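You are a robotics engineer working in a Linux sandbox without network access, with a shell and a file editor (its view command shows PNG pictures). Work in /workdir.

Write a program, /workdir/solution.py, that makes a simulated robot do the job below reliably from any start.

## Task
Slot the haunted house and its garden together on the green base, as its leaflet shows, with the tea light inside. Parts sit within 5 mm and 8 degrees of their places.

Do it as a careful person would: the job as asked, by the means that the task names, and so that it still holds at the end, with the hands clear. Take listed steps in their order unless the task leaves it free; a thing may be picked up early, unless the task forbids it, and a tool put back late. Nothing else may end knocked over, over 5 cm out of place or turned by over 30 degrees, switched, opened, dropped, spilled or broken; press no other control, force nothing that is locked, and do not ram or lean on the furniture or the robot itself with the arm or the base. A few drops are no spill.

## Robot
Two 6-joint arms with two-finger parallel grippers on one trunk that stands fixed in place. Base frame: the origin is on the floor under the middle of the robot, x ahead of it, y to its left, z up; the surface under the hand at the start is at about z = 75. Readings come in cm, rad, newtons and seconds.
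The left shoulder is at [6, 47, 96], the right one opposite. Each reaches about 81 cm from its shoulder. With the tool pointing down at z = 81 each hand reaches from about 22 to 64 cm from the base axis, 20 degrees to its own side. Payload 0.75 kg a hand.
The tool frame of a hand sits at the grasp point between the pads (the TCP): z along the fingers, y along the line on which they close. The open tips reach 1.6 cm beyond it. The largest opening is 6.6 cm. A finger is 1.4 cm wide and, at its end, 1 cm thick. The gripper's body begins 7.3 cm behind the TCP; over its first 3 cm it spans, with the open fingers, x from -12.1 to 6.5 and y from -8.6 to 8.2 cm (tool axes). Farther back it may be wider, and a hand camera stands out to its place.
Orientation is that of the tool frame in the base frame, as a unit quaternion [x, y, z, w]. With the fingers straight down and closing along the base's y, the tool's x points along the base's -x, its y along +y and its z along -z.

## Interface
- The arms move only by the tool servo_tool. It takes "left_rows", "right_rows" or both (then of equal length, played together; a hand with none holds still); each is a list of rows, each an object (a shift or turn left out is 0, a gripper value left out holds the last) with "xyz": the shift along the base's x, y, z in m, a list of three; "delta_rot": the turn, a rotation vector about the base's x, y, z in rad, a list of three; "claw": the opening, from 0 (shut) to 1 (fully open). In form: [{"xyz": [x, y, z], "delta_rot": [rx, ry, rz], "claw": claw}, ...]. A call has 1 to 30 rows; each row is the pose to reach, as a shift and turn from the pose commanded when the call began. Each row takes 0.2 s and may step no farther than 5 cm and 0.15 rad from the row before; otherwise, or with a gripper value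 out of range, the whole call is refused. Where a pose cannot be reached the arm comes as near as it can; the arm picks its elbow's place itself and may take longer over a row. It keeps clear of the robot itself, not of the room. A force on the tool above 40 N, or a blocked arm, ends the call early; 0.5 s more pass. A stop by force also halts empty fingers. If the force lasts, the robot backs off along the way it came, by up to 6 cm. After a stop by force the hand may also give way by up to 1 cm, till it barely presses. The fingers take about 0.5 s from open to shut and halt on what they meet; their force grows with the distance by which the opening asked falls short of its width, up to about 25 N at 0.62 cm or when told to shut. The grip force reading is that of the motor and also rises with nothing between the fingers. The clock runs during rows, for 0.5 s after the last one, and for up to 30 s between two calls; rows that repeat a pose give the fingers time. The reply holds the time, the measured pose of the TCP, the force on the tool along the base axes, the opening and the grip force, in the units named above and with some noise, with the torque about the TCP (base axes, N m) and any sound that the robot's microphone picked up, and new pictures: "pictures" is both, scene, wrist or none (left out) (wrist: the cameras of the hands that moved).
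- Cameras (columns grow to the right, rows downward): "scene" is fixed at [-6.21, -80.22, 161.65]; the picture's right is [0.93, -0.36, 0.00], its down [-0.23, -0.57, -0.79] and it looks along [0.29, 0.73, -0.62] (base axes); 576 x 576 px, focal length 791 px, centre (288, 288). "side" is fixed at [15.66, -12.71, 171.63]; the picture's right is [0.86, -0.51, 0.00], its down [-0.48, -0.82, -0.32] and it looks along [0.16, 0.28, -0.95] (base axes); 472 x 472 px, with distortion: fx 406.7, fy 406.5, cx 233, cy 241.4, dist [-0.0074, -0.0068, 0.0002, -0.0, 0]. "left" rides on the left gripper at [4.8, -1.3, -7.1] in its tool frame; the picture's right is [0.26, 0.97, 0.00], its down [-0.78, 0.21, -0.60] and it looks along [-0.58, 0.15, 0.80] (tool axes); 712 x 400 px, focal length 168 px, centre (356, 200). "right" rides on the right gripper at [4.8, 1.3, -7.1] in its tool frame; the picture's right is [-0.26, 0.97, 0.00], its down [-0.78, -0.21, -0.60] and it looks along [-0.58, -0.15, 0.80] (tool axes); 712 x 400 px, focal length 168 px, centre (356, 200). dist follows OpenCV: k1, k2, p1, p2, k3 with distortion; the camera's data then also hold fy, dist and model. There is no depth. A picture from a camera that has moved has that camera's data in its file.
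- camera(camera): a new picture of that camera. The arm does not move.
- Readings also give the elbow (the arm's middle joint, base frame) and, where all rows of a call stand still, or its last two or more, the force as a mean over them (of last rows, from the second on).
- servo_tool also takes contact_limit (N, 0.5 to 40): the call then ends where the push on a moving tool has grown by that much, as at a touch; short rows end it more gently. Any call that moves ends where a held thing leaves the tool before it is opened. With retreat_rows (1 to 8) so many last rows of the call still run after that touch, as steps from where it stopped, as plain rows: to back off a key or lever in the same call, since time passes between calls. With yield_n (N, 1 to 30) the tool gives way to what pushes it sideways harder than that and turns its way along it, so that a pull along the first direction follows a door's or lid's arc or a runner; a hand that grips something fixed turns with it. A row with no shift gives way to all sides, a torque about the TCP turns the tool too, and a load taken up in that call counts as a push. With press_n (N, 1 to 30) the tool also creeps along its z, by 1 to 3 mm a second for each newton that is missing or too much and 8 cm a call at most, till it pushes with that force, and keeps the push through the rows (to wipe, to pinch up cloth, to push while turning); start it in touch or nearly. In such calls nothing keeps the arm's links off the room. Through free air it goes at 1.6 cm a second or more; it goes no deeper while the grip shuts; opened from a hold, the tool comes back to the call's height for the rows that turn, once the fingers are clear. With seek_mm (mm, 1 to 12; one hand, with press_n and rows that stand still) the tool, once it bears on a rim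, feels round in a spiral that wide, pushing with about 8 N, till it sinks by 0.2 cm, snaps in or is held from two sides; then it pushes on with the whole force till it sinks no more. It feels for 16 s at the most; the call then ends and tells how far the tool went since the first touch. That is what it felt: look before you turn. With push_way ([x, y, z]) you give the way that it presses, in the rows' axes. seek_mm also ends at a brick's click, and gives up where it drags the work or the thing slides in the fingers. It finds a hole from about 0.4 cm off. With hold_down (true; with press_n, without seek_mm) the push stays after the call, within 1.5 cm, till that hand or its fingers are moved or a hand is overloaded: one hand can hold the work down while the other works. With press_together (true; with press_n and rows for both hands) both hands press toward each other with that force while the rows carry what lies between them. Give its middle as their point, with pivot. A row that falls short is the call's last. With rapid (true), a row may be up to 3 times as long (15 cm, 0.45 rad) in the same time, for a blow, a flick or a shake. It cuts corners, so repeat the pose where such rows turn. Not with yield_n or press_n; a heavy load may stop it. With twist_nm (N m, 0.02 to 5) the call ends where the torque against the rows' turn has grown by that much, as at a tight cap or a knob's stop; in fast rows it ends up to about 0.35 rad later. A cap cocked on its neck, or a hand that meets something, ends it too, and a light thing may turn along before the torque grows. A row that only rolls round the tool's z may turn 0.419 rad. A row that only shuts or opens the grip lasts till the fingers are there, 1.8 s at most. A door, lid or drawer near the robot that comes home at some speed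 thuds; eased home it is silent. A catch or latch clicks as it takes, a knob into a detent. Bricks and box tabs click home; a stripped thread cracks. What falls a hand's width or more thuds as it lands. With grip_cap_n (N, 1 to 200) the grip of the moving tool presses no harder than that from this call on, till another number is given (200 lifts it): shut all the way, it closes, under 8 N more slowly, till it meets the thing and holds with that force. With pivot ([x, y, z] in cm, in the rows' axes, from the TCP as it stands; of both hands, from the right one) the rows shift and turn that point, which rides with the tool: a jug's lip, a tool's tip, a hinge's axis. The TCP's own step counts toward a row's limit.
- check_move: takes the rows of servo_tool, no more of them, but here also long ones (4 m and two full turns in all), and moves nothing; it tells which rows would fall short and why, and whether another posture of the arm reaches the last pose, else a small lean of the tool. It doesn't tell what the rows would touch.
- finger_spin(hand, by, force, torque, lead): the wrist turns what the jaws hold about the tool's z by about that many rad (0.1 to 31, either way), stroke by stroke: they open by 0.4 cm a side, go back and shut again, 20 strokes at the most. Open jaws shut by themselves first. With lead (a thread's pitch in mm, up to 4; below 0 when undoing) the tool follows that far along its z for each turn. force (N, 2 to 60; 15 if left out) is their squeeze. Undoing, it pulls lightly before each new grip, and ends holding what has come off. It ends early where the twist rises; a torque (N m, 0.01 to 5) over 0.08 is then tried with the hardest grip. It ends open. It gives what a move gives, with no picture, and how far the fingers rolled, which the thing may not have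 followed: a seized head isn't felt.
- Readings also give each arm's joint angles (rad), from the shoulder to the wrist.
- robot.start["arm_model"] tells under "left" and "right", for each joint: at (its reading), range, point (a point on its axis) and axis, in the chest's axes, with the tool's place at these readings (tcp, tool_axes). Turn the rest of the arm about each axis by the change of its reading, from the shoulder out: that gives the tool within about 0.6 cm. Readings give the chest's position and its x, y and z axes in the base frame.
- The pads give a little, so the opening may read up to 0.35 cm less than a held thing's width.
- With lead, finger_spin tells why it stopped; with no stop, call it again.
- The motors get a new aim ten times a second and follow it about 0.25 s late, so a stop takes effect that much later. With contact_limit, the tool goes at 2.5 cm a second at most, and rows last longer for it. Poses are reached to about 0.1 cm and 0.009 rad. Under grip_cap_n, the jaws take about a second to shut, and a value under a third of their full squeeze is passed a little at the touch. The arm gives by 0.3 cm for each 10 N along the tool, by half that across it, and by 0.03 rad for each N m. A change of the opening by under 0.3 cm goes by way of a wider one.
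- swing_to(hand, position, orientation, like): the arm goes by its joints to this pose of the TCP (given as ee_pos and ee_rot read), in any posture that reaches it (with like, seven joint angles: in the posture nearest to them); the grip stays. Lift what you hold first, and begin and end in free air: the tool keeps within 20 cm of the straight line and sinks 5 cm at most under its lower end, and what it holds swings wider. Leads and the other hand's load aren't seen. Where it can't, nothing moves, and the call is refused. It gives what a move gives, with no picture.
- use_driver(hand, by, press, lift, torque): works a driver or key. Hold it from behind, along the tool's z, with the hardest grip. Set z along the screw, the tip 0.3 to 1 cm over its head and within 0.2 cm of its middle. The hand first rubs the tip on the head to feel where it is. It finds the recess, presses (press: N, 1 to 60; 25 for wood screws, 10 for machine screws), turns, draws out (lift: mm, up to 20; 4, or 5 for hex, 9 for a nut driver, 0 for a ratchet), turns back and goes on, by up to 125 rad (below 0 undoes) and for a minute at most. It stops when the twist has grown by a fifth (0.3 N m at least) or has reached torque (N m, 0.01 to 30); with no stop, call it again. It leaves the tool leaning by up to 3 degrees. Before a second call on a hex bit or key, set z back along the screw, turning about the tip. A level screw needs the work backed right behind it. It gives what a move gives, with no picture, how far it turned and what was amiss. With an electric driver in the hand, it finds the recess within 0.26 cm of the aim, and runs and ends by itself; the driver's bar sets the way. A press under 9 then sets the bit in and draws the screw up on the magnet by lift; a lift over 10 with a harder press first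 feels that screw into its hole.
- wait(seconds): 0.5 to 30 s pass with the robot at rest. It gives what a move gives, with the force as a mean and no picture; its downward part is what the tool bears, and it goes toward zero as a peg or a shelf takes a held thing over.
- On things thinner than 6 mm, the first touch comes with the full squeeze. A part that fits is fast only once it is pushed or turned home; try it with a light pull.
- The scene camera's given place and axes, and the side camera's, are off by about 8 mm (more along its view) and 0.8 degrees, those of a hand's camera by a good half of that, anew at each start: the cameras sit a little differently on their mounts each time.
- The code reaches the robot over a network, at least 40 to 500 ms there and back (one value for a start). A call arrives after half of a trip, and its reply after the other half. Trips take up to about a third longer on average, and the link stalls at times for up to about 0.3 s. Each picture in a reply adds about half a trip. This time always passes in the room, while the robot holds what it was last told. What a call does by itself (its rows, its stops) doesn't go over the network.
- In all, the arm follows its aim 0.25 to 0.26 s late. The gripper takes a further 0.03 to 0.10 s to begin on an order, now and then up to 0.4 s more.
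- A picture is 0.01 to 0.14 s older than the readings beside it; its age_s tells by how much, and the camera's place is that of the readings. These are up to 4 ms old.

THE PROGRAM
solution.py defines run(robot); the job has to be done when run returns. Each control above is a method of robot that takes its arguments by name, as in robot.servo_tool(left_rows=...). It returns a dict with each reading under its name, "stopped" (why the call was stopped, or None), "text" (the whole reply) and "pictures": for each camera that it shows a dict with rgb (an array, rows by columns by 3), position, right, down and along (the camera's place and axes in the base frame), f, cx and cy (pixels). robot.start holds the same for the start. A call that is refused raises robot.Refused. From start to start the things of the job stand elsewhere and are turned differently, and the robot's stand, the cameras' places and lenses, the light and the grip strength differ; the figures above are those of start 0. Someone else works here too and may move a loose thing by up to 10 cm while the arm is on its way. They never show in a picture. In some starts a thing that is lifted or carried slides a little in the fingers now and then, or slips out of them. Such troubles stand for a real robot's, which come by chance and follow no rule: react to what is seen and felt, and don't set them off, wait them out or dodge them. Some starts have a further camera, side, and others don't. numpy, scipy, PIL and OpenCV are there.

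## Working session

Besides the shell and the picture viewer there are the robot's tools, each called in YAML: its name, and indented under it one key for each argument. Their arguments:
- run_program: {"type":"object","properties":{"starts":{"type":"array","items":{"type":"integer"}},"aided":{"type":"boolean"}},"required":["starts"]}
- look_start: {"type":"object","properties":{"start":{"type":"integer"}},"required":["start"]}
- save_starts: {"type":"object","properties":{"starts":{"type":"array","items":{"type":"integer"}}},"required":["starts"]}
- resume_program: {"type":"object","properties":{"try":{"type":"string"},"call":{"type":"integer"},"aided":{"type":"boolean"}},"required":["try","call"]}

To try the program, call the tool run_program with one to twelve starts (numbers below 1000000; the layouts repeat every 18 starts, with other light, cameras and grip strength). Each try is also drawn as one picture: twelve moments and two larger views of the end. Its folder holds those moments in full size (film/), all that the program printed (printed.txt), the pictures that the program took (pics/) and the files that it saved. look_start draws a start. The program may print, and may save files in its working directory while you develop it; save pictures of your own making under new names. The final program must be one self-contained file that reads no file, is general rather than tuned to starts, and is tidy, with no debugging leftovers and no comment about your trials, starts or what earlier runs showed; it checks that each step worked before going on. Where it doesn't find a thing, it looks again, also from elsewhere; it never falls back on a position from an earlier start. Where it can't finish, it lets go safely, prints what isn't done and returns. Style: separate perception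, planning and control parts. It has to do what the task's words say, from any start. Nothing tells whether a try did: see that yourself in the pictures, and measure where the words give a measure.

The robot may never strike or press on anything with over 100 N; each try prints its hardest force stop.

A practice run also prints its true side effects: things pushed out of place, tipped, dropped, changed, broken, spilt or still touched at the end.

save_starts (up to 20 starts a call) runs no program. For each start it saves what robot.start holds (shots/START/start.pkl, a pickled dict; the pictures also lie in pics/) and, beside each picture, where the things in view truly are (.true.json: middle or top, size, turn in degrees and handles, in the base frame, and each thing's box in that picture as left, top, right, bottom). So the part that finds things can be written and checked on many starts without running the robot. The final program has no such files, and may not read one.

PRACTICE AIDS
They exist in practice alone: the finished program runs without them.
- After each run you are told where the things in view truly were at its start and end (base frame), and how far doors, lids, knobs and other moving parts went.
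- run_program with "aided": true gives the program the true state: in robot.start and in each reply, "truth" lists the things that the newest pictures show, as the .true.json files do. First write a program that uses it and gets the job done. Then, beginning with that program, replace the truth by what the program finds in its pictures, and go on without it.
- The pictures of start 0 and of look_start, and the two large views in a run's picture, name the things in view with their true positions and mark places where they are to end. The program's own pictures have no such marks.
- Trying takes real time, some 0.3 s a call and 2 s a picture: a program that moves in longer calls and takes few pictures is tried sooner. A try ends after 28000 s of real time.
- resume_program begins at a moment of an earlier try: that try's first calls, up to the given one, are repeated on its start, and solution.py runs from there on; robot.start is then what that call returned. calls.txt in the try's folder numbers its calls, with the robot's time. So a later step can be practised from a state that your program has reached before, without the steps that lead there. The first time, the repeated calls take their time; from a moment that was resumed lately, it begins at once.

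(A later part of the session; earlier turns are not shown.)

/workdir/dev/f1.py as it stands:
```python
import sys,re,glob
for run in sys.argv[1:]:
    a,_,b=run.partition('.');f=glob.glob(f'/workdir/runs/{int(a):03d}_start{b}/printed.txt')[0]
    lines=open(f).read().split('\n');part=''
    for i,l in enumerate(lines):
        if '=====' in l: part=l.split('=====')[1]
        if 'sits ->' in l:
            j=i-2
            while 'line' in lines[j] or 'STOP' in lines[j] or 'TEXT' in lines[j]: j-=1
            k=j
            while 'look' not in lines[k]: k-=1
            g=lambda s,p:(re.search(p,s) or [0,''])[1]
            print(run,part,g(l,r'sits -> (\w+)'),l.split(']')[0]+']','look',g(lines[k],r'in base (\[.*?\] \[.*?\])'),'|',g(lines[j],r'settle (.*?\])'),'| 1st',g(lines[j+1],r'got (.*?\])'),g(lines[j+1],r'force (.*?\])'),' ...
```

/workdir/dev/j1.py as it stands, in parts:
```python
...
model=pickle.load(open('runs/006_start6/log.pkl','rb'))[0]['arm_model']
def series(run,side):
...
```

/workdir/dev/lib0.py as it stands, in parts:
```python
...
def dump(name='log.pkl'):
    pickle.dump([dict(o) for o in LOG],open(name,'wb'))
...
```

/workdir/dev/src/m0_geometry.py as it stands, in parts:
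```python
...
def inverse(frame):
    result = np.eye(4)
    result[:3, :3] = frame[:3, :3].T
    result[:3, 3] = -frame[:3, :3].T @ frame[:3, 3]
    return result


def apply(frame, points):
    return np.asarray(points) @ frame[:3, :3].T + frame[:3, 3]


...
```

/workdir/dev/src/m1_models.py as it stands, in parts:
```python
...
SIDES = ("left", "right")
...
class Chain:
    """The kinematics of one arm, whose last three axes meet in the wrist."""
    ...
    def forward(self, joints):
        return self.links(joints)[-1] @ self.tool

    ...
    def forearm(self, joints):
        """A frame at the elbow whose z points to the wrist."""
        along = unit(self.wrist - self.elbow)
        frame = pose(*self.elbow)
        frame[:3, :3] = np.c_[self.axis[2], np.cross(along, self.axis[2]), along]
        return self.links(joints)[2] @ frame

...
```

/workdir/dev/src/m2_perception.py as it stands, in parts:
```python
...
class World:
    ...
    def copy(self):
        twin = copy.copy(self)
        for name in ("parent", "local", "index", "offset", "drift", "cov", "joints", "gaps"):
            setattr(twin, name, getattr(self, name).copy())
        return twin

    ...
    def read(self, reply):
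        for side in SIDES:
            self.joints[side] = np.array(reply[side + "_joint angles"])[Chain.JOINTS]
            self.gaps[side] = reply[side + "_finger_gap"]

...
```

```bash
cd /workdir; cp -r dev/src dev/bak/src3; python3 dev/f1.py 11.19 11.24 | cut -c1-260; cat dev/j1.py
```

```text
11.19  tea light True [39 117s] look [-1.47 -5.89  0.18] [ 1.89  0.14 -0.22] | 0 calls -> 0.4 [ 0.   -0.07  0.17] | 1st [ 0.08  0.1  -0.05] [-3.0, -5.2, 5.5] | end [-1.47 -5.88  0.23]
11.19  tea light True [68 172s] look [2.97 0.03 0.18] [ 0.05  0.05 42.67] | 0 calls -> 0.9 [ 0.   -0.04  0.17] | 1st [ 0.04 -0.04 -0.61] [-2.6, 2.3, 5.4] | end [ 3.13 -0.06 -0.39]
11.19  door wall False [94 212s] look [-0.19 -0.11  1.13] [-0.69  0.38  0.33] | 2 calls -> 0.8 [0.06 0.07 0.12] | 1st [ 0.2  -0.2  -0.22] [1.5, -2.1, 8.3] | end [ 0.1  -0.25  1.06]
11.19  door wall True [106 228s] look [-0.19  0.04  1.4 ] [ 0.03 -0.31 -0.06] | 0 calls -> 0.4 [-0.01 -0.04 -0.05] | 1st [-0.09 -0.01 -0.88] [1.5, -0.8, 1.2] | end [-0.16 -0.05  0.04]
11.19  rear wall True [134 272s] look [6.36 0.09 1.63] [-0.73 -0.15  0.27] | 1 calls -> 0.9 [ 0.06 -0.02  0.  ] | 1st [ 0.06 -0.08 -0.62] [1.3, -0.7, 2.5] | end [6.27 0.01 0.02]
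11.19  first side wall False [163 325s] look [ 2.98 -3.96  7.3 ] [-0.41  0.99 89.86] | 0 calls -> 0.6 [-0.04 -0.03 -0.1 ] | 1st [-0.06  0.06 -0.95] [0.3, -0.9, 1.0] | end [ 2.91 -4.08  0.44]
11.19  first side wall True [180 350s] look [ 3.01 -3.81  6.78] [ 0.02  1.03 90.3 ] | 3 calls -> 0.9 [ 0.06  0.02 -0.1 ] | 1st [-0.04  0.24 -1.24] [0.9, -1.4, 1.9] | end [ 2.9  -4.04  0.08]
11.19  second side wall True [213 402s] look [2.76 3.91 7.36] [ -0.26  -0.16 -89.85] | 3 calls -> 0.5 [-0.    0.06 -0.06] | 1st [ 0.09 -0.12 -0.61] [1.2, 0.0, 2.4] | end [2.92 3.9  0.05]
11.19  roof True [241 451s] look [ 3.01  0.05 12.48] [  0.33  -0.78 -89.52] | 0 calls -> 0.7 [ 0.05 -0.01  0.07] | 1st [-0.02  0.03 -0.89] [0.4, -0.7, 1.7] | end [ 3.2  -0.03 10.42]
11.19  bat True [269 509s] look [-7.26 -7.99  0.08] [ 0.25  0.24 -0.11] | 2 calls -> 0.9 [0.04 0.08 0.18] | 1st [ 0.08  0.02 -0.59] [-0.8, 0.6, 2.9] | end [-7.4  -7.77 -1.05]
11.19  bat True [301 567s] look [ 3.15 -0.28 12.89] [ 0.03 -0.3   0.15] | 3 calls -> 1.0 [ 0.06 -0.12 -0.  ] | 1st [ 0.09 -0.09 -0.54] [1.8, -1.9, 1.5] | end [ 3.23  0.01 10.85]
11.19  forked tree False [336 630s] look [-7.61 -7.56  1.52] [0.58 0.45 0.24] | 4 calls -> 0.9 [-0.06 -0.09 -0.13] | 1st [ 0.05  0.07 -0.32] [0.7, 0.2, 1.4] | end [-7.29 -7.51  1.  ]
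11.19  forked tree True [367 669s] look [-7.18 -7.68  1.26] [ 0.65 -0.74 -0.17] | 4 calls -> 1.7 [-0.09 -0.2   0.07] | 1st [-0.02  0.11 -0.71] [-1.4, 0.5, 1.9] | end [-7.45 -7.27 -0.05]
11.19  forked tree True [396 730s] look [4.31 9.99 1.09] [ 0.17 -0.38  0.05] | 0 calls -> 1.3 [-0.02  0.01  0.26] | 1st [-0.   -0.04 -0.92] [-0.4, 1.4, 1.4] | end [4.35 9.95 0.  ]
11.19  tall tree True [426 789s] look [-7.41 -7.88  0.25] [ 0.31  0.49 -0.12] | 0 calls -> 0.7 [0.01 0.08 0.1 ] | 1st [ 0.01  0.1  -0.29] [0.2, 0.6, 2.5] | end [-7.43 -7.82 -0.79]
11.19  tall tree True [459 851s] look [ 4.13 10.02  5.33] [ 0.11  0.36 90.08] | 2 calls -> 0.4 [ 0.01  0.05 -0.04] | 1st [-0.08  0.14 -0.9 ] [-0.6, -0.5, 1.2] | end [ 4.25 10.12 -0.1 ]
11.19  gravestone False [488 907s] look [-7.33 -7.81  1.26] [0.85 0.38 0.54] | 0 calls -> 0.9 [-0.06 -0.01  0.09] | 1st [ 0.21  0.12 -0.35] [-0.2, 0.4, 1.1] | end [-7.16 -7.47  1.03]
11.19  gravestone True [505 927s] look [-7.43 -7.67  1.17] [1.61 0.4  0.04] | 3 calls -> 0.9 [-0.02  0.11 -0.03] | 1st [ 0.06  0.18 -0.29] [0.7, -0.3, 1.5] | end [-7.48 -7.7   0.  ]
11.19  gravestone False [543 999s] look [-2.73  9.97  1.08] [ -0.18   0.55 179.84] | 4 calls -> 0.6 [-0.04  0.05 -0.11] | 1st [ 0.42 -0.12 -0.39] [0.3, 0.4, 4.9] | end [-2.29  9.89  1.  ]
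11.19  gravestone True [555 1014s] look [-2.8   9.89  1.38] [   0.71    0.43 -179.93] | 0 calls -> 0.8 [ 0.01 -0.1  -0.03] | 1st [ 0.1  -0.12 -0.5 ] [-1.2, 3.8, 11.2] | end [-2.74  9.92 -0.01]
11.19  ghost False [586 1071s] look [  1.02 -10.12   1.46] [1.45 0.59 0.27] | 2 calls -> 0.9 [0.06 0.09 0.15] | 1st [ 0.1  -0.   -0.57] [1.5, 1.9, 1.7] | end [  1.04 -10.28   0.67]
11.19  ghost True [597 1086s] look [  0.94 -10.33   1.27] [-0.94 -0.12  0.19] | 0 calls -> 0.8 [0.06 0.04 0.08] | 1st [ 0.05  0.04 -1.15] [0.3, 0.8, 3.1] | end [  1.05 -10.2   -0.01]
11.19  moon True [624 1134s] look [  6.45 -10.23   1.37] [ 0.28 -0.13  0.33] | 0 calls -> 0.7 [-0.05 -0.08 -0.02] | 1st [-0.05  0.01 -0.72] [-0.7, 1.2, 2.0] | end [  6.45 -10.26   0.02]
11.19  first pumpkin True [652 1221s] look [ -5.44 -11.83   1.09] [-38.1   36.31  83.55] | 0 calls -> 0.8 [0.13 0.04 0.04] | 1st [ 0.04  0.07 -0.41] [-0.1, -0.9, 5.3] | end [ -5.4  -11.7    0.65]
11.19  first pumpkin False [683 1295s] look [-3.98  4.16  1.19] [-0.82  0.11 44.78] | 1 calls -> 0.8 [-0.04  0.05 -0.16] | 1st [ 0.16 -0.21 -0.38] [-3.8, 5.1, 7.5] | end [-3.54  3.87  0.95]
11.19  first pumpkin True [698 1316s] look [-3.97  4.14  1.22] [-1.26 -0.92 46.59] | 1 calls -> 0.9 [-0.03  0.03 -0.17] | 1st [ 0.11 -0.08 -0.48] [-4.4, 5.2, 9.6] | end [-3.95  4.14  0.15]
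11.19  second pumpkin False [732 1391s] look [-3.9  -5.48  0.72] [ -0.15   0.07 -44.81] | 3 calls -> 0.9 [-0.02 -0.02  0.19] | 1st [ 0.06 -0.   -0.22] [-0.7, 0.8, 3.9] | end [-3.78 -5.16  0.76]
11.19  second pumpkin False [747 1411s] look [-4.11 -5.42  1.22] [ -1.26  -0.39 -44.54] | 4 calls -> 1.5 [-0.05 -0.12  0.17] | 1st [ 0.21  0.23 -0.14] [-4.7, -8.5, 9.4] | end [-3.66 -5.03  0.81]
11.19  second pumpkin True [765 1438s] look [-3.87 -5.05  1.46] [  1.56  -0.11 -42.66] | 2 calls -> 1.0 [ 0.02 -0.08 -0.01] | 1st [ 0.14  0.17 -1.11] [-3.1, -4.4, 3.0] | end [-3.86 -4.43 -0.02]
11.19  gate False [800 1503s] look [-7.58 -0.11  1.41] [0.98 0.83 0.07] | 2 calls -> 1.0 [ 0.    0.11 -0.07] | 1st [ 0.06  0.34 -0.32] [0.5, 1.6, 1.6] | end [-7.42  0.38  0.88]
11.19  gate True [814 1521s] look [-7.53  0.43  1.55] [ 0.56  0.04 -0.22] | 1 calls -> 0.6 [ 0.04 -0.02  0.04] | 1st [-0.01 -0.12 -0.83] [0.7, 1.1, 1.7] | end [-7.38 -0.   -0.07]
11.19  first fence False [842 1582s] look [-7.27 -7.74  1.42] [-1.17 -0.34 -0.16] | 2 calls -> 1.1 [-0.04 -0.01 -0.04] | 1st [ 0.11 -0.03 -0.25] [-1.4, 2.6, 7.8] | end [-7.21 -7.76  1.05]
11.19  first fence True [852 1597s] look [-7.35 -7.76  1.35] [0.64 0.59 0.06] | 0 calls -> 0.6 [-0.04 -0.05 -0.  ] | 1st [-0.08 -0.02 -1.03] [0.4, -2.0, 1.4] | end [-7.42 -7.79  0.11]
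11.19  second fence True [877 1638s] look [-7.39  7.89  1.32] [ 0.82 -0.57 -0.31] | 0 calls -> 0.9 [-0.02 -0.11  0.03] | 1st [-0.07 -0.05 -0.41] [-1.7, 2.1, 10.4] | end [-7.41  7.76  0.04]
11.24  tea light True [28 65s] look [ 3.04 -0.02  0.3 ] [-0.42 -0.74  1.15] | 0 calls -> 0.5 [-0.04  0.02  0.05] | 1st [ 0.06 -0.09 -0.7 ] [-1.7, 0.3, 6.3] | end [ 3.08 -0.07 -0.35]
11.24  door wall False [58 103s] look [-0.07 -0.07  1.26] [-0.42  0.05 -0.13] | 4 calls -> 1.0 [0.07 0.12 0.14] | 1st [ 0.21 -0.21 -0.19] [-0.6, 0.9, 12.0] | end [-0.14 -0.34  1.01]
11.24  door wall True [71 117s] look [-0.24  0.15  1.19] [0.28 0.15 0.49] | 2 calls -> 0.4 [ 0.01 -0.05 -0.03] | 1st [-0.   -0.1  -0.97] [-0.8, -0.9, 2.1] | end [-0.16 -0.03  0.03]
11.24  rear wall True [94 149s] look [ 6.17 -0.06  1.2 ] [-0.15  0.38  0.14] | 0 calls -> 0.8 [0.03 0.06 0.15] | 1st [-0.05  0.05 -0.68] [0.2, -0.6, 2.0] | end [6.22 0.05 0.07]
11.24  first side wall True [124 199s] look [ 2.93 -3.99  7.05] [-0.13  0.5  89.99] | 0 calls -> 0.8 [-0.01 -0.06  0.15] | 1st [ 0.17 -0.03 -0.71] [-0.8, 2.0, 1.3] | end [ 3.08 -4.03  0.03]
11.24  second side wall True [157 247s] look [2.93 3.94 7.62] [-1.38  0.99 89.98] | 4 calls -> 0.8 [ 0.01  0.04 -0.09] | 1st [ 0.12  0.   -0.75] [0.8, -0.4, 2.0] | end [3.06 3.95 0.02]
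11.24  roof True [189 310s] look [ 2.99  0.03 12.42] [-0.2   0.1  90.03] | 0 calls -> 0.6 [-0.04 -0.    0.13] | 1st [ 0.02  0.03 -0.9 ] [1.0, -0.6, 1.5] | end [ 3.25  0.06 10.39]
11.24  bat True [217 364s] look [ 3.15  0.09 12.93] [1.2  0.59 0.07] | 1 calls -> 1.4 [ 0.01 -0.03  0.02] | 1st [-0.05  0.06 -0.49] [2.3, 2.5, 2.0] | end [ 3.29  0.01 10.95]
11.24  forked tree True [243 417s] look [4.29 9.96 1.39] [-0.21 -0.24 -0.01] | 0 calls -> 0.3 [ 0.    0.04 -0.04] | 1st [ 0.02  0.04 -0.86] [0.4, -0.5, 1.5] | end [ 4.34 10.01 -0.02]
11.24  tall tree True [282 476s] look [ 4.08 10.05  5.64] [  1.7   -1.5  -89.25] | 3 calls -> 1.2 [-0.06  0.02  0.1 ] | 1st [-0.03  0.15 -0.77] [1.2, -1.1, 2.2] | end [ 4.32 10.1  -0.04]
11.24  gravestone True [316 534s] look [-2.73  9.99  1.19] [ 0.72 -0.26  0.64] | 4 calls -> 0.5 [ 0.01 -0.01 -0.11] | 1st [-0.04  0.14 -1.  ] [1.3, -2.8, 3.9] | end [-2.82 10.08  0.08]
11.24  ghost False [346 582s] look [  0.92 -10.17   0.97] [0.38 0.68 0.13] | 4 calls -> 1.4 [-0.1   0.05 -0.1 ] | 1st [-0.04  0.18 -0.22] [-0.1, 1.1, 2.5] | end [  1.03 -10.17   0.88]
11.24  ghost True [358 596s] look [  1.04 -10.12   1.4 ] [0.31 0.72 0.19] | 1 calls -> 0.9 [ 0.06 -0.01  0.03] | 1st [ 0.02  0.01 -1.2 ] [1.1, 2.1, 3.4] | end [  1.05 -10.22   0.1 ]
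11.24  moon True [388 634s] look [  6.48 -10.31   1.06] [ 0.12 -0.14  0.4 ] | 2 calls -> 0.7 [0.05 0.08 0.07] | 1st [ 0.07  0.11 -0.35] [1.6, 2.6, 3.3] | end [  6.44 -10.27   0.06]
11.24  first pumpkin True [420 723s] look [-4.    4.18  1.25] [-0.88  1.29 -0.58] | 1 calls -> 0.8 [ 0.06 -0.06 -0.11] | 1st [ 0.08 -0.02 -0.96] [-0.1, 0.9, 3.2] | end [-3.83  4.18  0.09]
11.24  second pumpkin False [456 792s] look [-3.8  -5.42  0.81] [  0.69  -0.56 135.97] | 3 calls -> 0.8 [ 0.06  0.03 -0.08] | 1st [ 0.05 -0.03 -0.5 ] [0.3, -0.8, 1.5] | end [-3.75 -5.14  0.67]
11.24  second pumpkin True [466 804s] look [-3.76 -5.04  1.88] [  1.83  -1.1  137.09] | 4 calls -> 0.9 [-0.02  0.02  0.18] | 1st [ 0.03 -0.05 -0.93] [1.7, 1.2, 1.1] | end [-3.91 -5.17  0.04]
11.24  gate False [490 847s] look [-7.24  0.04  1.08] [ 0.58  0.37 -0.49] | 1 calls -> 0.6 [-0.04  0.02  0.12] | 1st [ 0.11  0.16 -0.12] [0.4, 0.9, 2.3] | end [-7.24 -0.25  0.93]
11.24  gate False [510 868s] look [-7.44  0.17  1.53] [ 0.14 -0.   -0.12] | 2 calls -> 0.2 [-0.    0.01  0.03] | 1st [-0.03  0.15 -0.27] [0.1, 1.3, 0.7] | end [-7.41  0.07  0.47]
11.24  gate True [521 882s] look [-7.4   0.02  1.2 ] [ 0.45  0.14 -0.48] | 0 calls -> 0.8 [-0.   -0.03  0.15] | 1st [-0.02  0.02 -1.19] [0.1, 1.1, 5.7] | end [-7.36  0.09 -0.04]
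11.24  first fence True [547 933s] look [-7.4  -7.73  1.3 ] [-0.32  0.49 -0.13] | 0 calls -> 0.6 [ 0.01 -0.07  0.05] | 1st [ 0.03 -0.1  -0.8 ] [-0.3, -0.7, 1.8] | end [-7.37 -7.77  0.03]
import sys;sys.path.insert(0,'dev')
from eng import *
model=pickle.load(open('runs/006_start6/log.pkl','rb'))[0]['arm_model']
def series(run,side):
    log=pickle.load(open(f'runs/{run}/log.pkl','rb'));ch=Chain(model[side],np.array([0,0,96.]))
    st=pickle.load(open(f"shots/{int(run.split('start')[1])%18}/start.pkl",'rb'))
    c=np.array(st[side+'_joint angles'])[Chain.JOINTS];out=[];q0=c.copy()
    for r in log:
        q=np.array(r[side+'_joint angles'])[Chain.JOINTS];rows=r['args'].get(side+'_rows');cs=[]
        if rows:
            T0=ch.forward(c)
            for row in rows:
                T=moved(T0,100*np.array(row['xyz']));T[:3,:3]=Rotation.from_rotvec(row.get('delta_rot',[0,0,0])).as_matrix()@T0[:3,:3]
                cs.append(ch.solve(T))
            if r['stopped']: cs=[c+q-q0]
            out.append((r['n'],r['time_s'],c,np.array(cs),q0,q,bool(r['stopped'])));c=cs[-1]
        q0=q
    return out
if __name__=='__main__':
    np.set_printoptions(precision=1,suppress=True,linewidth=220,formatter={'float':lambda x:'%6.1f'%x})
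    for n,t,c,cs,q0,q,stop in series(sys.argv[1],sys.argv[2]):
        if int(sys.argv[3])<=n<=int(sys.argv[4]): print('%3d'%n,'%2d'%len(cs),'dc',1000*(cs[-1]-c),'dq',1000*(q-q0),'e',1000*(cs[-1]-q),'STOP'*stop)
```

```bash
cd /workdir; cat > dev/j2.py <<'EOF'
import sys;sys.path.insert(0,'dev')
from j1 import *
import matplotlib; matplotlib.use('Agg')
rec=[]
for run in ('011_start19','011_start24'):
    log={e['n']:e for e in pickle.load(open(f'runs/{run}/log.pkl','rb'))}
    for side in SIDES:
        last=np.zeros(6)   # last direction in which each joint really moved
        for n,t,c,cs,q0,q,stop in series(run,side):
            dc=cs[-1]-c;dq=q-q0;a=log[n]['args']
            free='contact_limit' not in a and not stop
            rec.append((n,len(cs),free,dc,dq,last.copy(),t,side,run,'claw' in a[side+'_rows'][0]))
            d=cs[-1]-(cs[-2] if len(cs)>1 else c)
            last=np.where(np.abs(dq)>0.002,np.sign(dq) if len(cs)<6 else np.sign(d),last)
pickle.dump(rec,open('dev/j2.pkl','wb'))
np.set_printoptions(precision=1,suppress=True,linewidth=220)
for j in range(6):
    print('joint',j)
    for same in (1,-1):
        for lo,hi in ((0,.1),(.5,3),(3,6),(6,12),(12,25),(25,60)):
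            x=[((r[4][j]-r[3][j])*np.sign(r[3][j] or 1)*1000) for r in rec if r[2] and r[1]<=3 and not r[9] and lo<=abs(r[3][j])*1000<hi and (hi<1 or r[5][j]*np.sign(r[3][j])==same)]
            if len(x)>4: print('  ',same,lo,hi,len(x),'mean %.1f sd %.1f'%(np.mean(x),np.std(x)),np.percentile(x,[10,50,90]))
EOF
python3 dev/j2.py 2>&1 | tail -90
```

```text
Traceback (most recent call last):
  File "/workdir/dev/j2.py", line 3, in <module>
    import matplotlib; matplotlib.use('Agg')
    ^^^^^^^^^^^^^^^^^
ModuleNotFoundError: No module named 'matplotlib'
```

```bash
cd /workdir; sed -i '/matplotlib/d' dev/j2.py; python3 dev/j2.py 2>&1 | tail -90
```

```text
Traceback (most recent call last):
  File "/workdir/dev/j2.py", line 8, in <module>
    for n,t,c,cs,q0,q,stop in series(run,side):
                              ~~~~~~^^^^^^^^^^
  File "/workdir/dev/j1.py", line 16, in series
    out.append((r['n'],r['time_s'],c,np.array(cs),q0,q,bool(r['stopped'])));c=cs[-1]
                                     ~~~~~~~~^^^^
ValueError: setting an array element with a sequence. The requested array has an inhomogeneous shape after 1 dimensions. The detected shape was (18,) + inhomogeneous part.
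```

```bash
cd /workdir; python3 - <<'EOF'
import re
s=open('dev/j1.py').read()
s=s.replace("if r['stopped']: cs=[c+q-q0]","if r['stopped'] or any(x is None for x in cs) or np.abs(cs[-1]-q).max()>.06: cs=[q.copy()];r['stopped']=True")
open('dev/j1.py','w').write(s)
EOF
python3 dev/j2.py 2>&1 | tail -90
```

```text
joint 0
   1 0 0.1 370 mean -0.1 sd 0.9 [-0.1 -0.1 -0. ]
   1 0.5 3 17 mean -0.6 sd 1.9 [-2.1 -0.6 -0.4]
   1 3 6 8 mean -2.3 sd 3.0 [-5.  -3.4  2. ]
   1 6 12 8 mean -5.1 sd 2.9 [-8.  -6.5 -0.6]
   -1 0 0.1 370 mean -0.1 sd 0.9 [-0.1 -0.1 -0. ]
   -1 0.5 3 29 mean -2.1 sd 3.0 [-3.3 -1.1 -0.6]
   -1 3 6 17 mean -4.2 sd 1.4 [-5.2 -4.8 -2.3]
   -1 12 25 10 mean -7.0 sd 3.3 [-10.4  -7.9  -2.6]
joint 1
   1 0 0.1 216 mean -0.1 sd 1.6 [-2.  -0.   1.9]
   1 0.5 3 37 mean 0.3 sd 2.0 [-1.  -0.5  3.6]
   1 3 6 28 mean -0.4 sd 2.4 [-3.  -0.5  2.5]
   1 6 12 19 mean 0.0 sd 2.4 [-2.1 -0.3  3.1]
   1 12 25 11 mean -5.8 sd 8.1 [-19.2  -3.2   3. ]
   1 25 60 24 mean -8.1 sd 11.6 [-29.4  -2.7   0.4]
   -1 0 0.1 216 mean -0.1 sd 1.6 [-2.  -0.   1.9]
   -1 0.5 3 22 mean -1.5 sd 1.1 [-2.9 -1.1 -0.5]
   -1 3 6 10 mean -2.2 sd 2.1 [-5.1 -2.   0.3]
   -1 6 12 9 mean -1.9 sd 2.5 [-4.5 -2.1  0.2]
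   -1 12 25 40 mean -18.0 sd 6.9 [-23.6 -20.7  -7.9]
   -1 25 60 85 mean -26.6 sd 5.5 [-32.5 -26.8 -19. ]
joint 2
   1 0 0.1 159 mean -0.1 sd 2.5 [-2.  -0.1  1.9]
   1 0.5 3 144 mean -0.1 sd 2.6 [-1.9 -0.6  1.4]
   1 3 6 11 mean 2.3 sd 4.6 [-2.8  0.6  8.6]
   1 6 12 14 mean -1.4 sd 5.0 [-7.7 -0.   4.5]
   1 12 25 21 mean -1.6 sd 4.7 [-6.6 -0.   2.2]
   1 25 60 17 mean 2.9 sd 6.5 [-5.8  1.8 12.4]
   -1 0 0.1 159 mean -0.1 sd 2.5 [-2.  -0.1  1.9]
   -1 0.5 3 152 mean -1.7 sd 2.3 [-4.4 -1.  -0.5]
   -1 3 6 15 mean -2.4 sd 5.3 [-6.6 -4.   3.3]
   -1 6 12 24 mean -7.1 sd 3.5 [-10.3  -7.9  -3.4]
   -1 12 25 25 mean -10.0 sd 8.8 [-17.5 -13.1   1.7]
   -1 25 60 8 mean -13.4 sd 5.4 [-19.4 -12.2  -8.3]
joint 3
   1 0 0.1 462 mean -0.1 sd 1.6 [-1. -0.  1.]
   1 0.5 3 49 mean 0.4 sd 3.8 [-4.2 -0.2  5.6]
   1 3 6 38 mean -1.1 sd 4.4 [-5.1 -2.3  3.5]
   1 6 12 36 mean -0.2 sd 4.6 [-6.4 -0.2  5.6]
   1 12 25 21 mean -3.1 sd 5.9 [-8.6 -1.3  2.9]
   1 25 60 12 mean -2.4 sd 4.6 [-6.8 -2.1  1.3]
   -1 0 0.1 462 mean -0.1 sd 1.6 [-1. -0.  1.]
   -1 0.5 3 27 mean -1.1 sd 5.8 [-5.  -0.7  1. ]
   -1 3 6 18 mean -2.7 sd 3.5 [-6.5 -3.9  2.3]
   -1 6 12 68 mean -4.6 sd 6.4 [-9.  -4.7  1.7]
   -1 12 25 65 mean -4.1 sd 4.5 [-10.1  -4.2   1.4]
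   -1 25 60 5 mean -6.8 sd 2.6 [-9.8 -5.8 -4.7]
joint 4
   1 0 0.1 203 mean 0.1 sd 2.3 [-2. -0.  2.]
   1 0.5 3 31 mean 0.2 sd 2.9 [-3.6 -0.1  5.3]
   1 3 6 29 mean 1.5 sd 6.8 [-5.   1.  10.3]
   1 6 12 41 mean 1.2 sd 4.7 [-4.8  0.6  7. ]
   1 12 25 30 mean -2.8 sd 6.8 [-11.7  -1.3   4.4]
   1 25 60 23 mean 0.4 sd 3.3 [-3.7  0.9  3.7]
   -1 0 0.1 203 mean 0.1 sd 2.3 [-2. -0.  2.]
   -1 0.5 3 37 mean -1.3 sd 4.8 [-6.5 -1.   5.3]
   -1 3 6 13 mean -1.3 sd 2.9 [-5.1 -1.8  1.7]
   -1 6 12 53 mean -3.1 sd 6.1 [-10.7  -3.1   4.8]
   -1 12 25 60 mean -6.3 sd 8.1 [-18.2  -6.    3.8]
   -1 25 60 14 mean -4.2 sd 6.0 [-11.1  -5.    3.5]
joint 5
   1 0 0.1 275 mean -0.1 sd 2.3 [-2.  -0.1  0.9]
   1 0.5 3 21 mean -0.1 sd 3.3 [-2.5 -0.6  2.5]
   1 3 6 29 mean 0.7 sd 5.2 [-5.4 -0.3  7.9]
   1 6 12 37 mean -0.6 sd 4.3 [-5.1 -0.5  4.4]
   1 12 25 27 mean -3.2 sd 6.9 [-14.2  -2.8   5.7]
   1 25 60 18 mean -1.5 sd 6.4 [-7.9 -0.   4.7]
   -1 0 0.1 275 mean -0.1 sd 2.3 [-2.  -0.1  0.9]
   -1 0.5 3 37 mean -2.3 sd 3.1 [-5.1 -1.2 -0.6]
   -1 3 6 19 mean -1.9 sd 5.6 [-5.7 -3.   5.7]
   -1 6 12 23 mean -6.5 sd 4.3 [-11.   -6.6  -0.2]
   -1 12 25 82 mean -9.6 sd 5.3 [-15.5  -9.6  -3.5]
   -1 25 60 22 mean -8.3 sd 7.1 [-16.7  -9.3  -0.5]
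```

```bash
cd /workdir; cat > dev/j3.py <<'EOF'
import pickle,numpy as np
rec=pickle.load(open('dev/j2.pkl','rb'))
np.set_printoptions(precision=1,suppress=True,linewidth=220)
for j,lo in ((0,11),(1,24),(2,14),(3,8),(4,8),(5,13)):
  for run in ('011_start19','011_start24'):
    for side in ('left','right'):
      o=''
      for sg in (1,-1):
        for same in(1,-1):
          x=[((r[4][j]-r[3][j])*np.sign(r[3][j])*1000) for r in rec if r[2] and r[1]<=5 and not r[9] and r[7]==side and r[8]==run and (lo if same<0 else 3)<=r[3][j]*sg*1000<150 and r[5][j]*sg==same and abs(r[4][j])>.002]
          o+='   dir%+d %s n%3d med %5.1f mad %4.1f'%(sg,'same' if same>0 else 'rev ',len(x),np.median(x) if x else 0,1.48*np.median(np.abs(np.array(x)-np.median(x))) if x else 0)
      print(j,run[-2:],side[0],o)
EOF
python3 dev/j3.py
```

```text
0 19 l    dir+1 same n  4 med  -3.1 mad  3.1   dir+1 rev  n  5 med  -8.3 mad  5.0   dir-1 same n  5 med  -2.1 mad  1.2   dir-1 rev  n  3 med  -7.2 mad  0.4
0 19 r    dir+1 same n  2 med   2.4 mad  2.2   dir+1 rev  n  7 med  -7.4 mad  1.8   dir-1 same n  6 med  -2.8 mad  3.3   dir-1 rev  n  4 med  -8.0 mad  2.1
0 24 l    dir+1 same n  2 med   0.2 mad  1.3   dir+1 rev  n  3 med  -9.6 mad  0.2   dir-1 same n  0 med   0.0 mad  0.0   dir-1 rev  n  9 med  -6.7 mad  2.1
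0 24 r    dir+1 same n  1 med   3.4 mad  0.0   dir+1 rev  n  2 med  -7.4 mad  0.9   dir-1 same n  3 med   1.0 mad  3.8   dir-1 rev  n  3 med  -8.0 mad  2.4
1 19 l    dir+1 same n 17 med  -2.8 mad  4.2   dir+1 rev  n  5 med -25.6 mad  1.1   dir-1 same n 28 med  -2.9 mad  3.4   dir-1 rev  n 28 med -24.6 mad  7.5
1 19 r    dir+1 same n 22 med  -1.6 mad  4.4   dir+1 rev  n  4 med -28.1 mad  0.2   dir-1 same n 18 med   0.2 mad  2.2   dir-1 rev  n 18 med -24.4 mad  6.3
1 24 l    dir+1 same n 13 med  -0.8 mad  1.3   dir+1 rev  n  5 med -20.0 mad  2.1   dir-1 same n 11 med  -0.9 mad  2.9   dir-1 rev  n 23 med -21.3 mad  8.4
1 24 r    dir+1 same n  8 med  -1.3 mad  4.2   dir+1 rev  n  3 med -32.5 mad  4.5   dir-1 same n 11 med  -1.5 mad  2.9   dir-1 rev  n  8 med -24.5 mad  7.4
2 19 l    dir+1 same n 20 med   1.8 mad  4.4   dir+1 rev  n  9 med  -9.8 mad  3.7   dir-1 same n 17 med   5.0 mad  4.2   dir-1 rev  n 15 med  -7.9 mad  5.6
2 19 r    dir+1 same n 14 med   2.7 mad  6.3   dir+1 rev  n  5 med -10.0 mad  1.9   dir-1 same n 22 med  -3.6 mad  4.3   dir-1 rev  n 15 med -11.4 mad  5.8
2 24 l    dir+1 same n 10 med  -0.5 mad  3.0   dir+1 rev  n  5 med -12.3 mad 10.9   dir-1 same n 12 med   0.4 mad  1.8   dir-1 rev  n 13 med -11.4 mad  6.3
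2 24 r    dir+1 same n  7 med   1.8 mad  3.6   dir+1 rev  n  3 med -12.0 mad 15.5   dir-1 same n  8 med   4.7 mad  5.6   dir-1 rev  n  9 med -10.1 mad  7.5
3 19 l    dir+1 same n 22 med  -0.8 mad  3.6   dir+1 rev  n 18 med  -3.9 mad  2.7   dir-1 same n 17 med  -0.8 mad  4.4   dir-1 rev  n 25 med  -2.9 mad  3.9
3 19 r    dir+1 same n 26 med  -1.0 mad  8.2   dir+1 rev  n 24 med  -5.5 mad  3.0   dir-1 same n 20 med   0.5 mad  3.7   dir-1 rev  n 32 med  -2.1 mad  5.0
3 24 l    dir+1 same n 13 med  -1.4 mad  4.8   dir+1 rev  n 14 med  -3.1 mad  3.7   dir-1 same n 12 med  -0.5 mad  2.6   dir-1 rev  n 17 med  -6.5 mad  4.9
3 24 r    dir+1 same n  7 med  -1.3 mad  6.7   dir+1 rev  n 13 med  -5.5 mad  4.1   dir-1 same n 10 med   1.4 mad  2.5   dir-1 rev  n 13 med  -5.2 mad  6.3
4 19 l    dir+1 same n 23 med   1.6 mad  3.3   dir+1 rev  n 27 med  -2.2 mad  6.3   dir-1 same n 36 med  -0.3 mad  3.8   dir-1 rev  n 11 med  -2.4 mad  2.7
4 19 r    dir+1 same n 28 med  -1.3 mad  2.1   dir+1 rev  n 27 med  -3.1 mad  7.1   dir-1 same n 31 med   0.5 mad  6.4   dir-1 rev  n 20 med   0.4 mad  5.2
4 24 l    dir+1 same n 13 med   0.2 mad  3.8   dir+1 rev  n 23 med  -6.0 mad  7.0   dir-1 same n 26 med   0.7 mad  3.7   dir-1 rev  n 11 med  -3.3 mad  4.0
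4 24 r    dir+1 same n 12 med   0.6 mad  2.6   dir+1 rev  n 17 med  -3.1 mad  3.4   dir-1 same n 12 med  -0.0 mad  4.9   dir-1 rev  n 12 med  -2.3 mad  6.5
5 19 l    dir+1 same n 17 med  -2.0 mad  6.1   dir+1 rev  n 20 med -10.2 mad  5.5   dir-1 same n 17 med   0.3 mad  6.3   dir-1 rev  n 25 med  -9.6 mad  5.1
5 19 r    dir+1 same n 24 med  -0.1 mad  4.1   dir+1 rev  n 30 med  -7.3 mad  5.9   dir-1 same n 32 med  -0.4 mad  5.3   dir-1 rev  n 18 med  -6.7 mad  4.7
5 24 l    dir+1 same n 10 med  -0.6 mad  4.0   dir+1 rev  n 11 med  -8.3 mad  3.9   dir-1 same n 12 med   1.0 mad  3.1   dir-1 rev  n 18 med -10.8 mad  4.5
5 24 r    dir+1 same n 11 med   1.3 mad  4.0   dir+1 rev  n 10 med  -6.8 mad  6.2   dir-1 same n 13 med  -2.7 mad  4.4   dir-1 rev  n 10 med  -8.3 mad  3.6
```

```bash
cd /workdir; grep -E "^\[(57[5-9]|58[0-7]) " runs/011_start19/printed.txt | cut -c1-250; echo; grep -E "^\[(44[6-9]|45[0-7]|48[3-9]|49[01]|50[0-9]|51[01]) " runs/011_start24/printed.txt | cut -c1-250; echo;  grep -E "^\[(15[4-9]|16[0-4]) " runs/011_start19/printed.txt | cut -c1-250
```

```text
[577 1057s]    look l: base (431, 0.85) F (23, 0.88) | r: base (409, 0.82) F (86, 0.81)  in base [  1.01 -10.17   7.45] [-1.77 -0.64  0.37] tip [-0.    0.04  3.97] lean 10 True 
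[580 1062s]     settle 3 calls -> 0.9 [ 0.06 -0.05 -0.17] [-0.5  -0.56 -0.21]
[581 1063s]    look r: base (478, 0.84) F (88, 0.86)  in base [  1.02 -10.12   1.46] [1.45 0.59 0.27] tip [-0.02  0.    4.05] lean 10 True 
[583 1066s]     settle 2 calls -> 0.9 [0.06 0.09 0.15] [-1.09 -0.88 -0.13]
[584 1068s]     line True asked [ 0.    0.   -0.85] got [ 0.1  -0.   -0.57] force [1.5, 1.9, 1.7] gap 0.17
[585 1069s]     line True asked [-0.1   0.   -0.85] got [ 0.1   0.02 -0.02] force [-1.3, -0.8, 8.2] gap 0.17
[586 1071s]    look l: base (389, 0.86) F (23, 0.85) | r: base (486, 0.83) F (78, 0.81)  in base [  1.04 -10.28   0.67] [2.54 0.75 0.04] tip [0.01 0.07 3.91] lean 9 True 
[586 1071s]   sits -> False h 0.67 [0.68 2.64]

[449 784s]     settle 4 calls -> 2.3 [ 0.19 -0.15  0.38] [-0.29  0.47 -1.95]
[450 784s]    look r: base (154, 0.8) F (47, 0.32)  in base [-3.8  -5.42  0.81] [  0.69  -0.56 135.97] tip [-0.02 -0.15  0.5 ] lean 8 True 
[453 788s]     settle 3 calls -> 0.8 [ 0.06  0.03 -0.08] [ 0.5   0.55 -4.37]
[454 789s]     line True asked [ 0.    0.   -0.85] got [ 0.05 -0.03 -0.5 ] force [0.3, -0.8, 1.5] gap 2.6
[455 790s]     line True asked [-0.05  0.03 -0.85] got [-0.04  0.15 -0.07] force [-1.9, -6.0, 5.3] gap 2.6
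[456 792s]    look l: base (169, 0.77) F (23, 0.31) | r: base (147, 0.82) F (41, 0.33)  in base [-3.75 -5.14  0.67] [  2.    -1.58 137.17] tip [-0.01 -0.12  0.42] lean 9 True 
[456 792s]   sits -> False h 0.67 [0.69 1.98]
[486 842s]     settle 4 calls -> 1.7 [-0.12 -0.02  0.29] [-0.67 -0.37  0.3 ]
[487 843s]    look r: base (211, 0.81) F (86, 0.62)  in base [-7.24  0.04  1.08] [ 0.58  0.37 -0.49] tip [-0.03 -0.18  3.93] lean 26 True 
[488 845s]     settle 1 calls -> 0.6 [-0.04  0.02  0.12] [-0.44 -0.36 -0.21]
[489 846s]     line True asked [ 0.    0.   -0.85] got [ 0.11  0.16 -0.12] force [0.4, 0.9, 2.3] gap 0.15
[490 847s]    look l: base (258, 0.78) F (30, 0.26) | r: base (207, 0.85) F (90, 0.6)  in base [-7.24 -0.25  0.93] [ 2.98  0.41 -0.76] tip [-0.02  0.36  4.04] lean 24 True 
[490 847s]   sits -> False h 0.93 [1.   3.11]
[502 860s]     settle 4 calls -> 0.8 [ 0.01  0.02 -0.05] [0.98 0.13 0.28]
[503 860s]    look l: base (241, 0.78) F (37, 0.25) | r: base (183, 0.82) F (86, 0.61)  in base [-7.44  0.17  1.53] [ 0.14 -0.   -0.12] tip [-0.05 -0.19  3.89] lean 27 True 
[505 863s]     settle 2 calls -> 0.2 [-0.    0.01  0.03] [ 0.08  0.26 -0.14]
[506 865s]     line True asked [ 0.    0.   -1.15] got [-0.03  0.15 -0.27] force [0.1, 1.3, 0.7] gap 0.15
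[507 866s]     line True asked [ 0.03 -0.15 -1.14] got [ 0.03  0.05 -0.21] force [-0.1, 1.2, 1.1] gap 0.15
[508 866s]     line True asked [ 0.01 -0.2  -1.14] got [-0.   -0.02 -0.19] force [-0.1, -1.0, 3.3] gap 0.15
[509 867s]     line True asked [ 0.01 -0.18 -1.14] got [ 0.01  0.05 -0.02] force [0.8, 2.1, 8.1] gap 0.15
[510 868s]    look l: base (261, 0.8) F (10, 0.77) | r: base (200, 0.81) F (108, 0.13)  in base [-7.41  0.07  0.47] [ 1.11 -0.45 -0.04] tip [-0.02 -0.04  3.82] lean 26 True 
[510 868s]   sits -> False h 0.47 [0.47 1.2 ]

[154 313s]     settle 4 calls -> 0.9 [-0.05 -0.11 -0.09] [-0.41 -0.85  0.09]
[155 314s]    look l: base (394, 0.84) F (108, 0.85)  in base [ 2.98 -3.96  7.3 ] [-0.41  0.99 89.86] tip [-0.    0.13  4.73] lean 0 True 
[155 314s]     settle 0 calls -> 0.6 [-0.04 -0.03 -0.1 ] [-0.37 -0.89  0.14]
[156 316s]     line True asked [ 0.    0.   -0.85] got [-0.06  0.06 -0.95] force [0.3, -0.9, 1.0] gap 0.22
[157 317s]     line True asked [ 0.06 -0.06 -0.85] got [ 0.04 -0.02 -0.63] force [-1.5, 1.3, 1.7] gap 0.22
[158 319s]     line True asked [ 0.02 -0.05 -2.5 ] got [-0.03 -0.05 -2.08] force [0.4, -1.1, 1.8] gap 0.22
[159 321s]     line True asked [ 0.05  0.   -2.5 ] got [-0.07  0.02 -2.02] force [1.1, -1.2, 1.4] gap 0.22
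[160 322s]     line True asked [ 0.12 -0.02 -1.33] got [ 0.03 -0.03 -0.8 ] force [1.6, -1.5, 2.8] gap 0.22
[161 323s]     line True asked [ 0.09  0.01 -0.85] got [-0.03  0.03 -0.26] force [1.8, -3.8, 2.9] gap 0.22
[162 324s]     line True asked [ 0.12 -0.03 -0.85] got [ 0.05 -0.05 -0.03] force [-0.2, -1.9, 3.8] gap 0.22
[163 325s]    look r: base (182, 0.8) F (38, 0.82) | l: base (421, 0.86) F (98, 0.73)  in base [ 2.91 -4.08  0.44] [-1.39  0.95 89.83] tip [-0.    0.12  4.69] lean 1 True 
[163 325s]   sits -> False h 0.43 [0.45 1.53]
```

```bash
cd /workdir; cat > dev/j4.py <<'EOF'
import sys;sys.path.insert(0,'dev')
from j1 import *
np.set_printoptions(precision=1,suppress=True,linewidth=220)
rec=[]
for run in ('011_start19','011_start24'):
    log={e['n']:e for e in pickle.load(open(f'runs/{run}/log.pkl','rb'))}
    for side in SIDES:
        ch=Chain(model[side],np.array([0,0,96.]));last=np.zeros(6)
        for n,t,c,cs,q0,q,stop in series(run,side):
            dc=cs[-1]-c;dq=q-q0;a=log[n]['args'];T=ch.forward(q)
            W=apply(T@inverse(ch.tool),ch.wrist);E=ch.forearm(q)[:3,3]
            r=np.linalg.norm((W-ch.shoulder)[:2]);re=np.linalg.norm((W-E)[:2]);rt=np.linalg.norm((T[:3,3]-ch.shoulder)[:2])
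            mono=np.abs(np.diff(np.r_[[c],cs],axis=0)).sum(0)-np.abs(dc)<.001
            rec.append(dict(n=n,rows=len(cs),free='contact_limit' not in a and not stop and 'claw' not in a[side+'_rows'][0],dc=dc,dq=dq,last=last.copy(),r=r,re=re,rt=rt,mono=mono,run=run,side=side,e=cs[-1]-q,stop=stop))
            d=cs[-1]-(cs[-2] if len(cs)>1 else c)
            last=np.where(np.abs(dq)>0.004,np.where(mono,np.sign(dq),0),np.where(np.abs(dc)>.003,0,last))
for j,key,edges in((1,'rt',(15,35,42,48,54,60,80)),(2,'re',(0,20,25,28,30,35)),(0,'rt',(15,40,50,80))):
  for lo,hi in zip(edges,edges[1:]):
    o=''
    for same in (1,-1):
      for sg in (1,-1):
        x=np.array([(r['dq'][j]-r['dc'][j])*sg*1000 for r in rec if r['free'] and r['mono'][j] and lo<=r[key]<hi and r['last'][j]*sg==same and r['dq'][j]*sg>.002 and abs(r['dc'][j])<.15])
        o+='  | %s %+d n%3d %5.1f sd %4.1f'%('same' if same>0 else 'rev',sg,len(x),np.median(x) if len(x) else 0,x.std() if len(x) else 0)
    print(j,lo,hi,o)
EOF
python3 dev/j4.py
```

```text
1 15 35   | same +1 n 11   2.3 sd  7.3  | same -1 n 20   1.6 sd  3.8  | rev +1 n  3 -20.0 sd  1.6  | rev -1 n  9 -19.0 sd  2.2
1 35 42   | same +1 n 15   2.0 sd  3.3  | same -1 n 15   1.7 sd  2.0  | rev +1 n  7 -21.8 sd  8.9  | rev -1 n  9 -20.4 sd  8.5
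1 42 48   | same +1 n 15   2.2 sd  2.5  | same -1 n 13   1.7 sd  2.7  | rev +1 n  7 -26.1 sd  7.6  | rev -1 n  6 -24.3 sd  6.4
1 48 54   | same +1 n 20   1.8 sd  3.6  | same -1 n 25   1.2 sd  4.5  | rev +1 n  2 -30.4 sd  2.5  | rev -1 n 12 -26.8 sd  3.1
1 54 60   | same +1 n 33   2.0 sd  5.2  | same -1 n 28   1.9 sd  4.1  | rev +1 n  3 -28.0 sd  2.1  | rev -1 n 14 -25.8 sd  5.5
1 60 80   | same +1 n 30   1.9 sd  9.3  | same -1 n 23   2.4 sd  2.4  | rev +1 n  4 -28.6 sd  4.9  | rev -1 n 10 -23.7 sd 14.3
2 0 20   | same +1 n  5   1.6 sd  3.1  | same -1 n  1  -0.0 sd  0.0  | rev +1 n  1  -8.9 sd  0.0  | rev -1 n  5  -6.2 sd  4.4
2 20 25   | same +1 n 22   2.9 sd  2.8  | same -1 n 12   1.5 sd  1.1  | rev +1 n  2  -9.3 sd  0.5  | rev -1 n 15 -12.4 sd  7.1
2 25 28   | same +1 n 44   2.8 sd  3.3  | same -1 n 33   2.3 sd  3.3  | rev +1 n  8 -10.6 sd  4.5  | rev -1 n 20  -5.8 sd  5.6
2 28 30   | same +1 n 66   3.4 sd  5.6  | same -1 n 70   2.0 sd  5.6  | rev +1 n 18  -3.1 sd 10.9  | rev -1 n 31   0.3 sd  8.2
2 30 35   | same +1 n  0   0.0 sd  0.0  | same -1 n  3   1.0 sd  2.0  | rev +1 n  1  -6.2 sd  0.0  | rev -1 n  1 -24.3 sd  0.0
0 15 40   | same +1 n 20   2.1 sd  3.4  | same -1 n 21   2.2 sd  5.6  | rev +1 n  9  -8.0 sd  4.2  | rev -1 n 10  -5.0 sd  5.0
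0 40 50   | same +1 n 12   2.0 sd  3.3  | same -1 n 12   2.1 sd  2.8  | rev +1 n  5  -7.8 sd  3.6  | rev -1 n  6  -6.2 sd  4.4
0 50 80   | same +1 n 17   1.9 sd  1.7  | same -1 n 27   2.0 sd  1.4  | rev +1 n 13  -8.3 sd  3.5  | rev -1 n 22  -5.8 sd  3.1
```

```bash
cd /workdir; python3 dev/j1.py 011_start24 right 496 521
```

```text
496  1 dc [  -0.2    0.4   -0.7   14.1    0.5  -18.3] dq [   2.0    7.0    1.0    3.0    8.0    0.0] e [   2.6   -4.0  -19.9   15.3    5.4  -16.5] 
497  1 dc [  -0.2  -25.3   -5.6    0.1   -8.4   -5.2] dq [   0.0    0.0    0.0   16.0   -3.0  -21.0] e [   2.4  -29.3  -25.5   -0.6    0.1   -0.7] 
498  1 dc [  -0.1    0.3   -0.6    0.0    0.3   -0.1] dq [   0.0   -2.0   -1.0    0.0   -2.0    0.0] e [   2.3  -27.0  -25.1   -0.6    2.4   -0.8] 
499  1 dc [   0.1   -2.9   -1.4  -21.3   -5.5   29.4] dq [   0.0    0.0   -6.0  -24.0   -3.0   28.0] e [   2.4  -29.9  -20.5    2.2   -0.1    0.5] 
500  1 dc [  -0.3    0.4   -0.7   16.0    0.4  -20.8] dq [   0.0   -2.0    0.0    8.0   -9.0  -11.0] e [   2.1  -27.6  -21.2   10.2    9.3   -9.3] 
501  1 dc [  -0.2   -0.1   -0.1    0.0   18.8    0.1] dq [   0.0    0.0    0.0    0.0   23.0   -2.0] e [   2.0  -27.7  -21.3   10.2    5.2   -7.3] 
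502  1 dc [   0.1    0.6   -0.8   -1.0  -15.5   16.0] dq [   0.0    0.0    0.0    0.0   -9.0    9.0] e [   2.1  -27.1  -22.1    9.2   -1.3   -0.3] 
503  1 dc [  -0.1    0.2   -0.5    0.0    0.3   -0.1] dq [   0.0    0.0   -1.0    0.0    0.0    2.0] e [   2.0  -26.9  -21.7    9.3   -1.0   -2.4] 
504  1 dc [  -0.3   -0.1   -0.2  -10.1   12.5   -0.8] dq [   0.0   -2.0   -2.0   -1.0    5.0    0.0] e [   1.7  -25.0  -19.9    0.1    6.5   -3.2] 
505  1 dc [  -0.2   -0.3    5.8   -3.5    0.1   -0.4] dq [   0.0    0.0   12.0   -2.0  -10.0   -5.0] e [   1.5  -25.2  -26.2   -1.4   16.5    1.4] 
506  3 dc [  -0.2   30.4   15.2   10.2  -32.7  -18.0] dq [   0.0    0.0   14.0    9.0  -28.0  -14.0] e [   1.3    5.2  -25.0   -0.2   11.8   -2.6] 
507  1 dc [  -0.1    3.5    1.9    0.9   -5.4   -1.3] dq [   0.0    4.0    0.0    0.0   -6.0    0.0] e [   1.2    4.7  -23.1    0.7   12.5   -4.0] 
508  1 dc [  -0.1    2.9    1.3    0.1   -4.2   -1.2] dq [   0.0    3.0    0.0    0.0   -1.0   -2.0] e [   1.0    4.7  -21.8    0.8    9.3   -3.1] 
509  1 dc [  -0.1    2.7    1.1    1.3   -3.8   -1.0] dq [   0.0    0.0    2.0    1.0   -6.0   -2.0] e [   0.9    7.4  -22.7    1.1   11.5   -2.1] 
510  1 dc [  -0.1    0.2   -0.5    0.0    0.3   -0.1] dq [   0.0    0.0    5.0    0.0   -3.0    0.0] e [   0.8    7.6  -28.2    1.1   14.8   -2.2] 
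511  1 dc [  -3.1  -26.2   -4.0    1.4   -0.9   -3.7] dq [   0.0    0.0    0.0   -3.0    2.0    2.0] e [  -2.4  -18.6  -32.2    5.6   11.8   -7.9] 
512  4 dc [  -0.1  -27.6  -27.7   -8.7   39.8   14.2] dq [   0.0  -12.0  -33.0  -11.0   49.0    9.0] e [  -2.5  -34.2  -26.9    7.9    2.7   -2.7] 
513  1 dc [  -0.1    0.3   -0.6    0.0    0.3   -0.1] dq [   0.0   -2.0   -2.0    0.0    0.0    0.0] e [  -2.6  -31.9  -25.5    7.9    3.0   -2.8] 
514  2 dc [  -7.5   39.5  -10.3   11.8   14.0    7.5] dq [   0.0    4.0   -2.0    9.0    8.0    7.0] e [ -10.1    3.6  -33.8   10.7    9.0   -2.3] 
515  1 dc [  -0.2   10.1    0.6  -14.5  -11.0   -1.2] dq [  -2.0    5.0    0.0   -5.0  -19.0    0.0] e [  -8.3    8.7  -33.2    1.2   17.0   -3.4] 
516  1 dc [  -0.1    5.1    0.1   -0.1   20.2    3.6] dq [   0.0    7.0    0.0   -4.0   23.0    3.0] e [  -8.4    6.8  -33.1    5.0   14.3   -2.8] 
517  1 dc [  -0.1    0.5   -0.8   11.5  -15.8    0.3] dq [   0.0    2.0    0.0    9.0  -12.0    2.0] e [  -8.5    5.2  -33.9    7.5   10.5   -4.5] 
518  1 dc [  -0.1    0.3   -0.6    0.0    0.3   -0.1] dq [   0.0    0.0    0.0    0.0    0.0    0.0] e [  -8.6    5.5  -34.4    7.6   10.8   -4.6] 
519  4 dc [  -0.2   20.6   26.4    4.9  -31.6  -17.4] dq [   0.0   14.0   16.0    7.0  -35.0  -11.0] e [  -8.8   12.1  -24.0    5.5   14.1  -11.0] 
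520  3 dc [  -0.1   17.4    7.1    4.0  -24.2   -5.8] dq [  -2.0    1.0    2.0    5.0  -18.0   -5.0] e [  -7.0   28.6  -18.9    4.5    7.9  -11.8] 
521  1 dc [  -0.1    0.2   -0.5    0.0    0.3   -0.1] dq [   0.0    0.0    0.0    0.0    0.0    0.0] e [  -7.1   28.8  -19.4    4.5    8.2  -11.9] 
```

```bash
cd /workdir; python3 dev/lk.py 11.24 503,510 4 both 3
```

```text
(no output)
```

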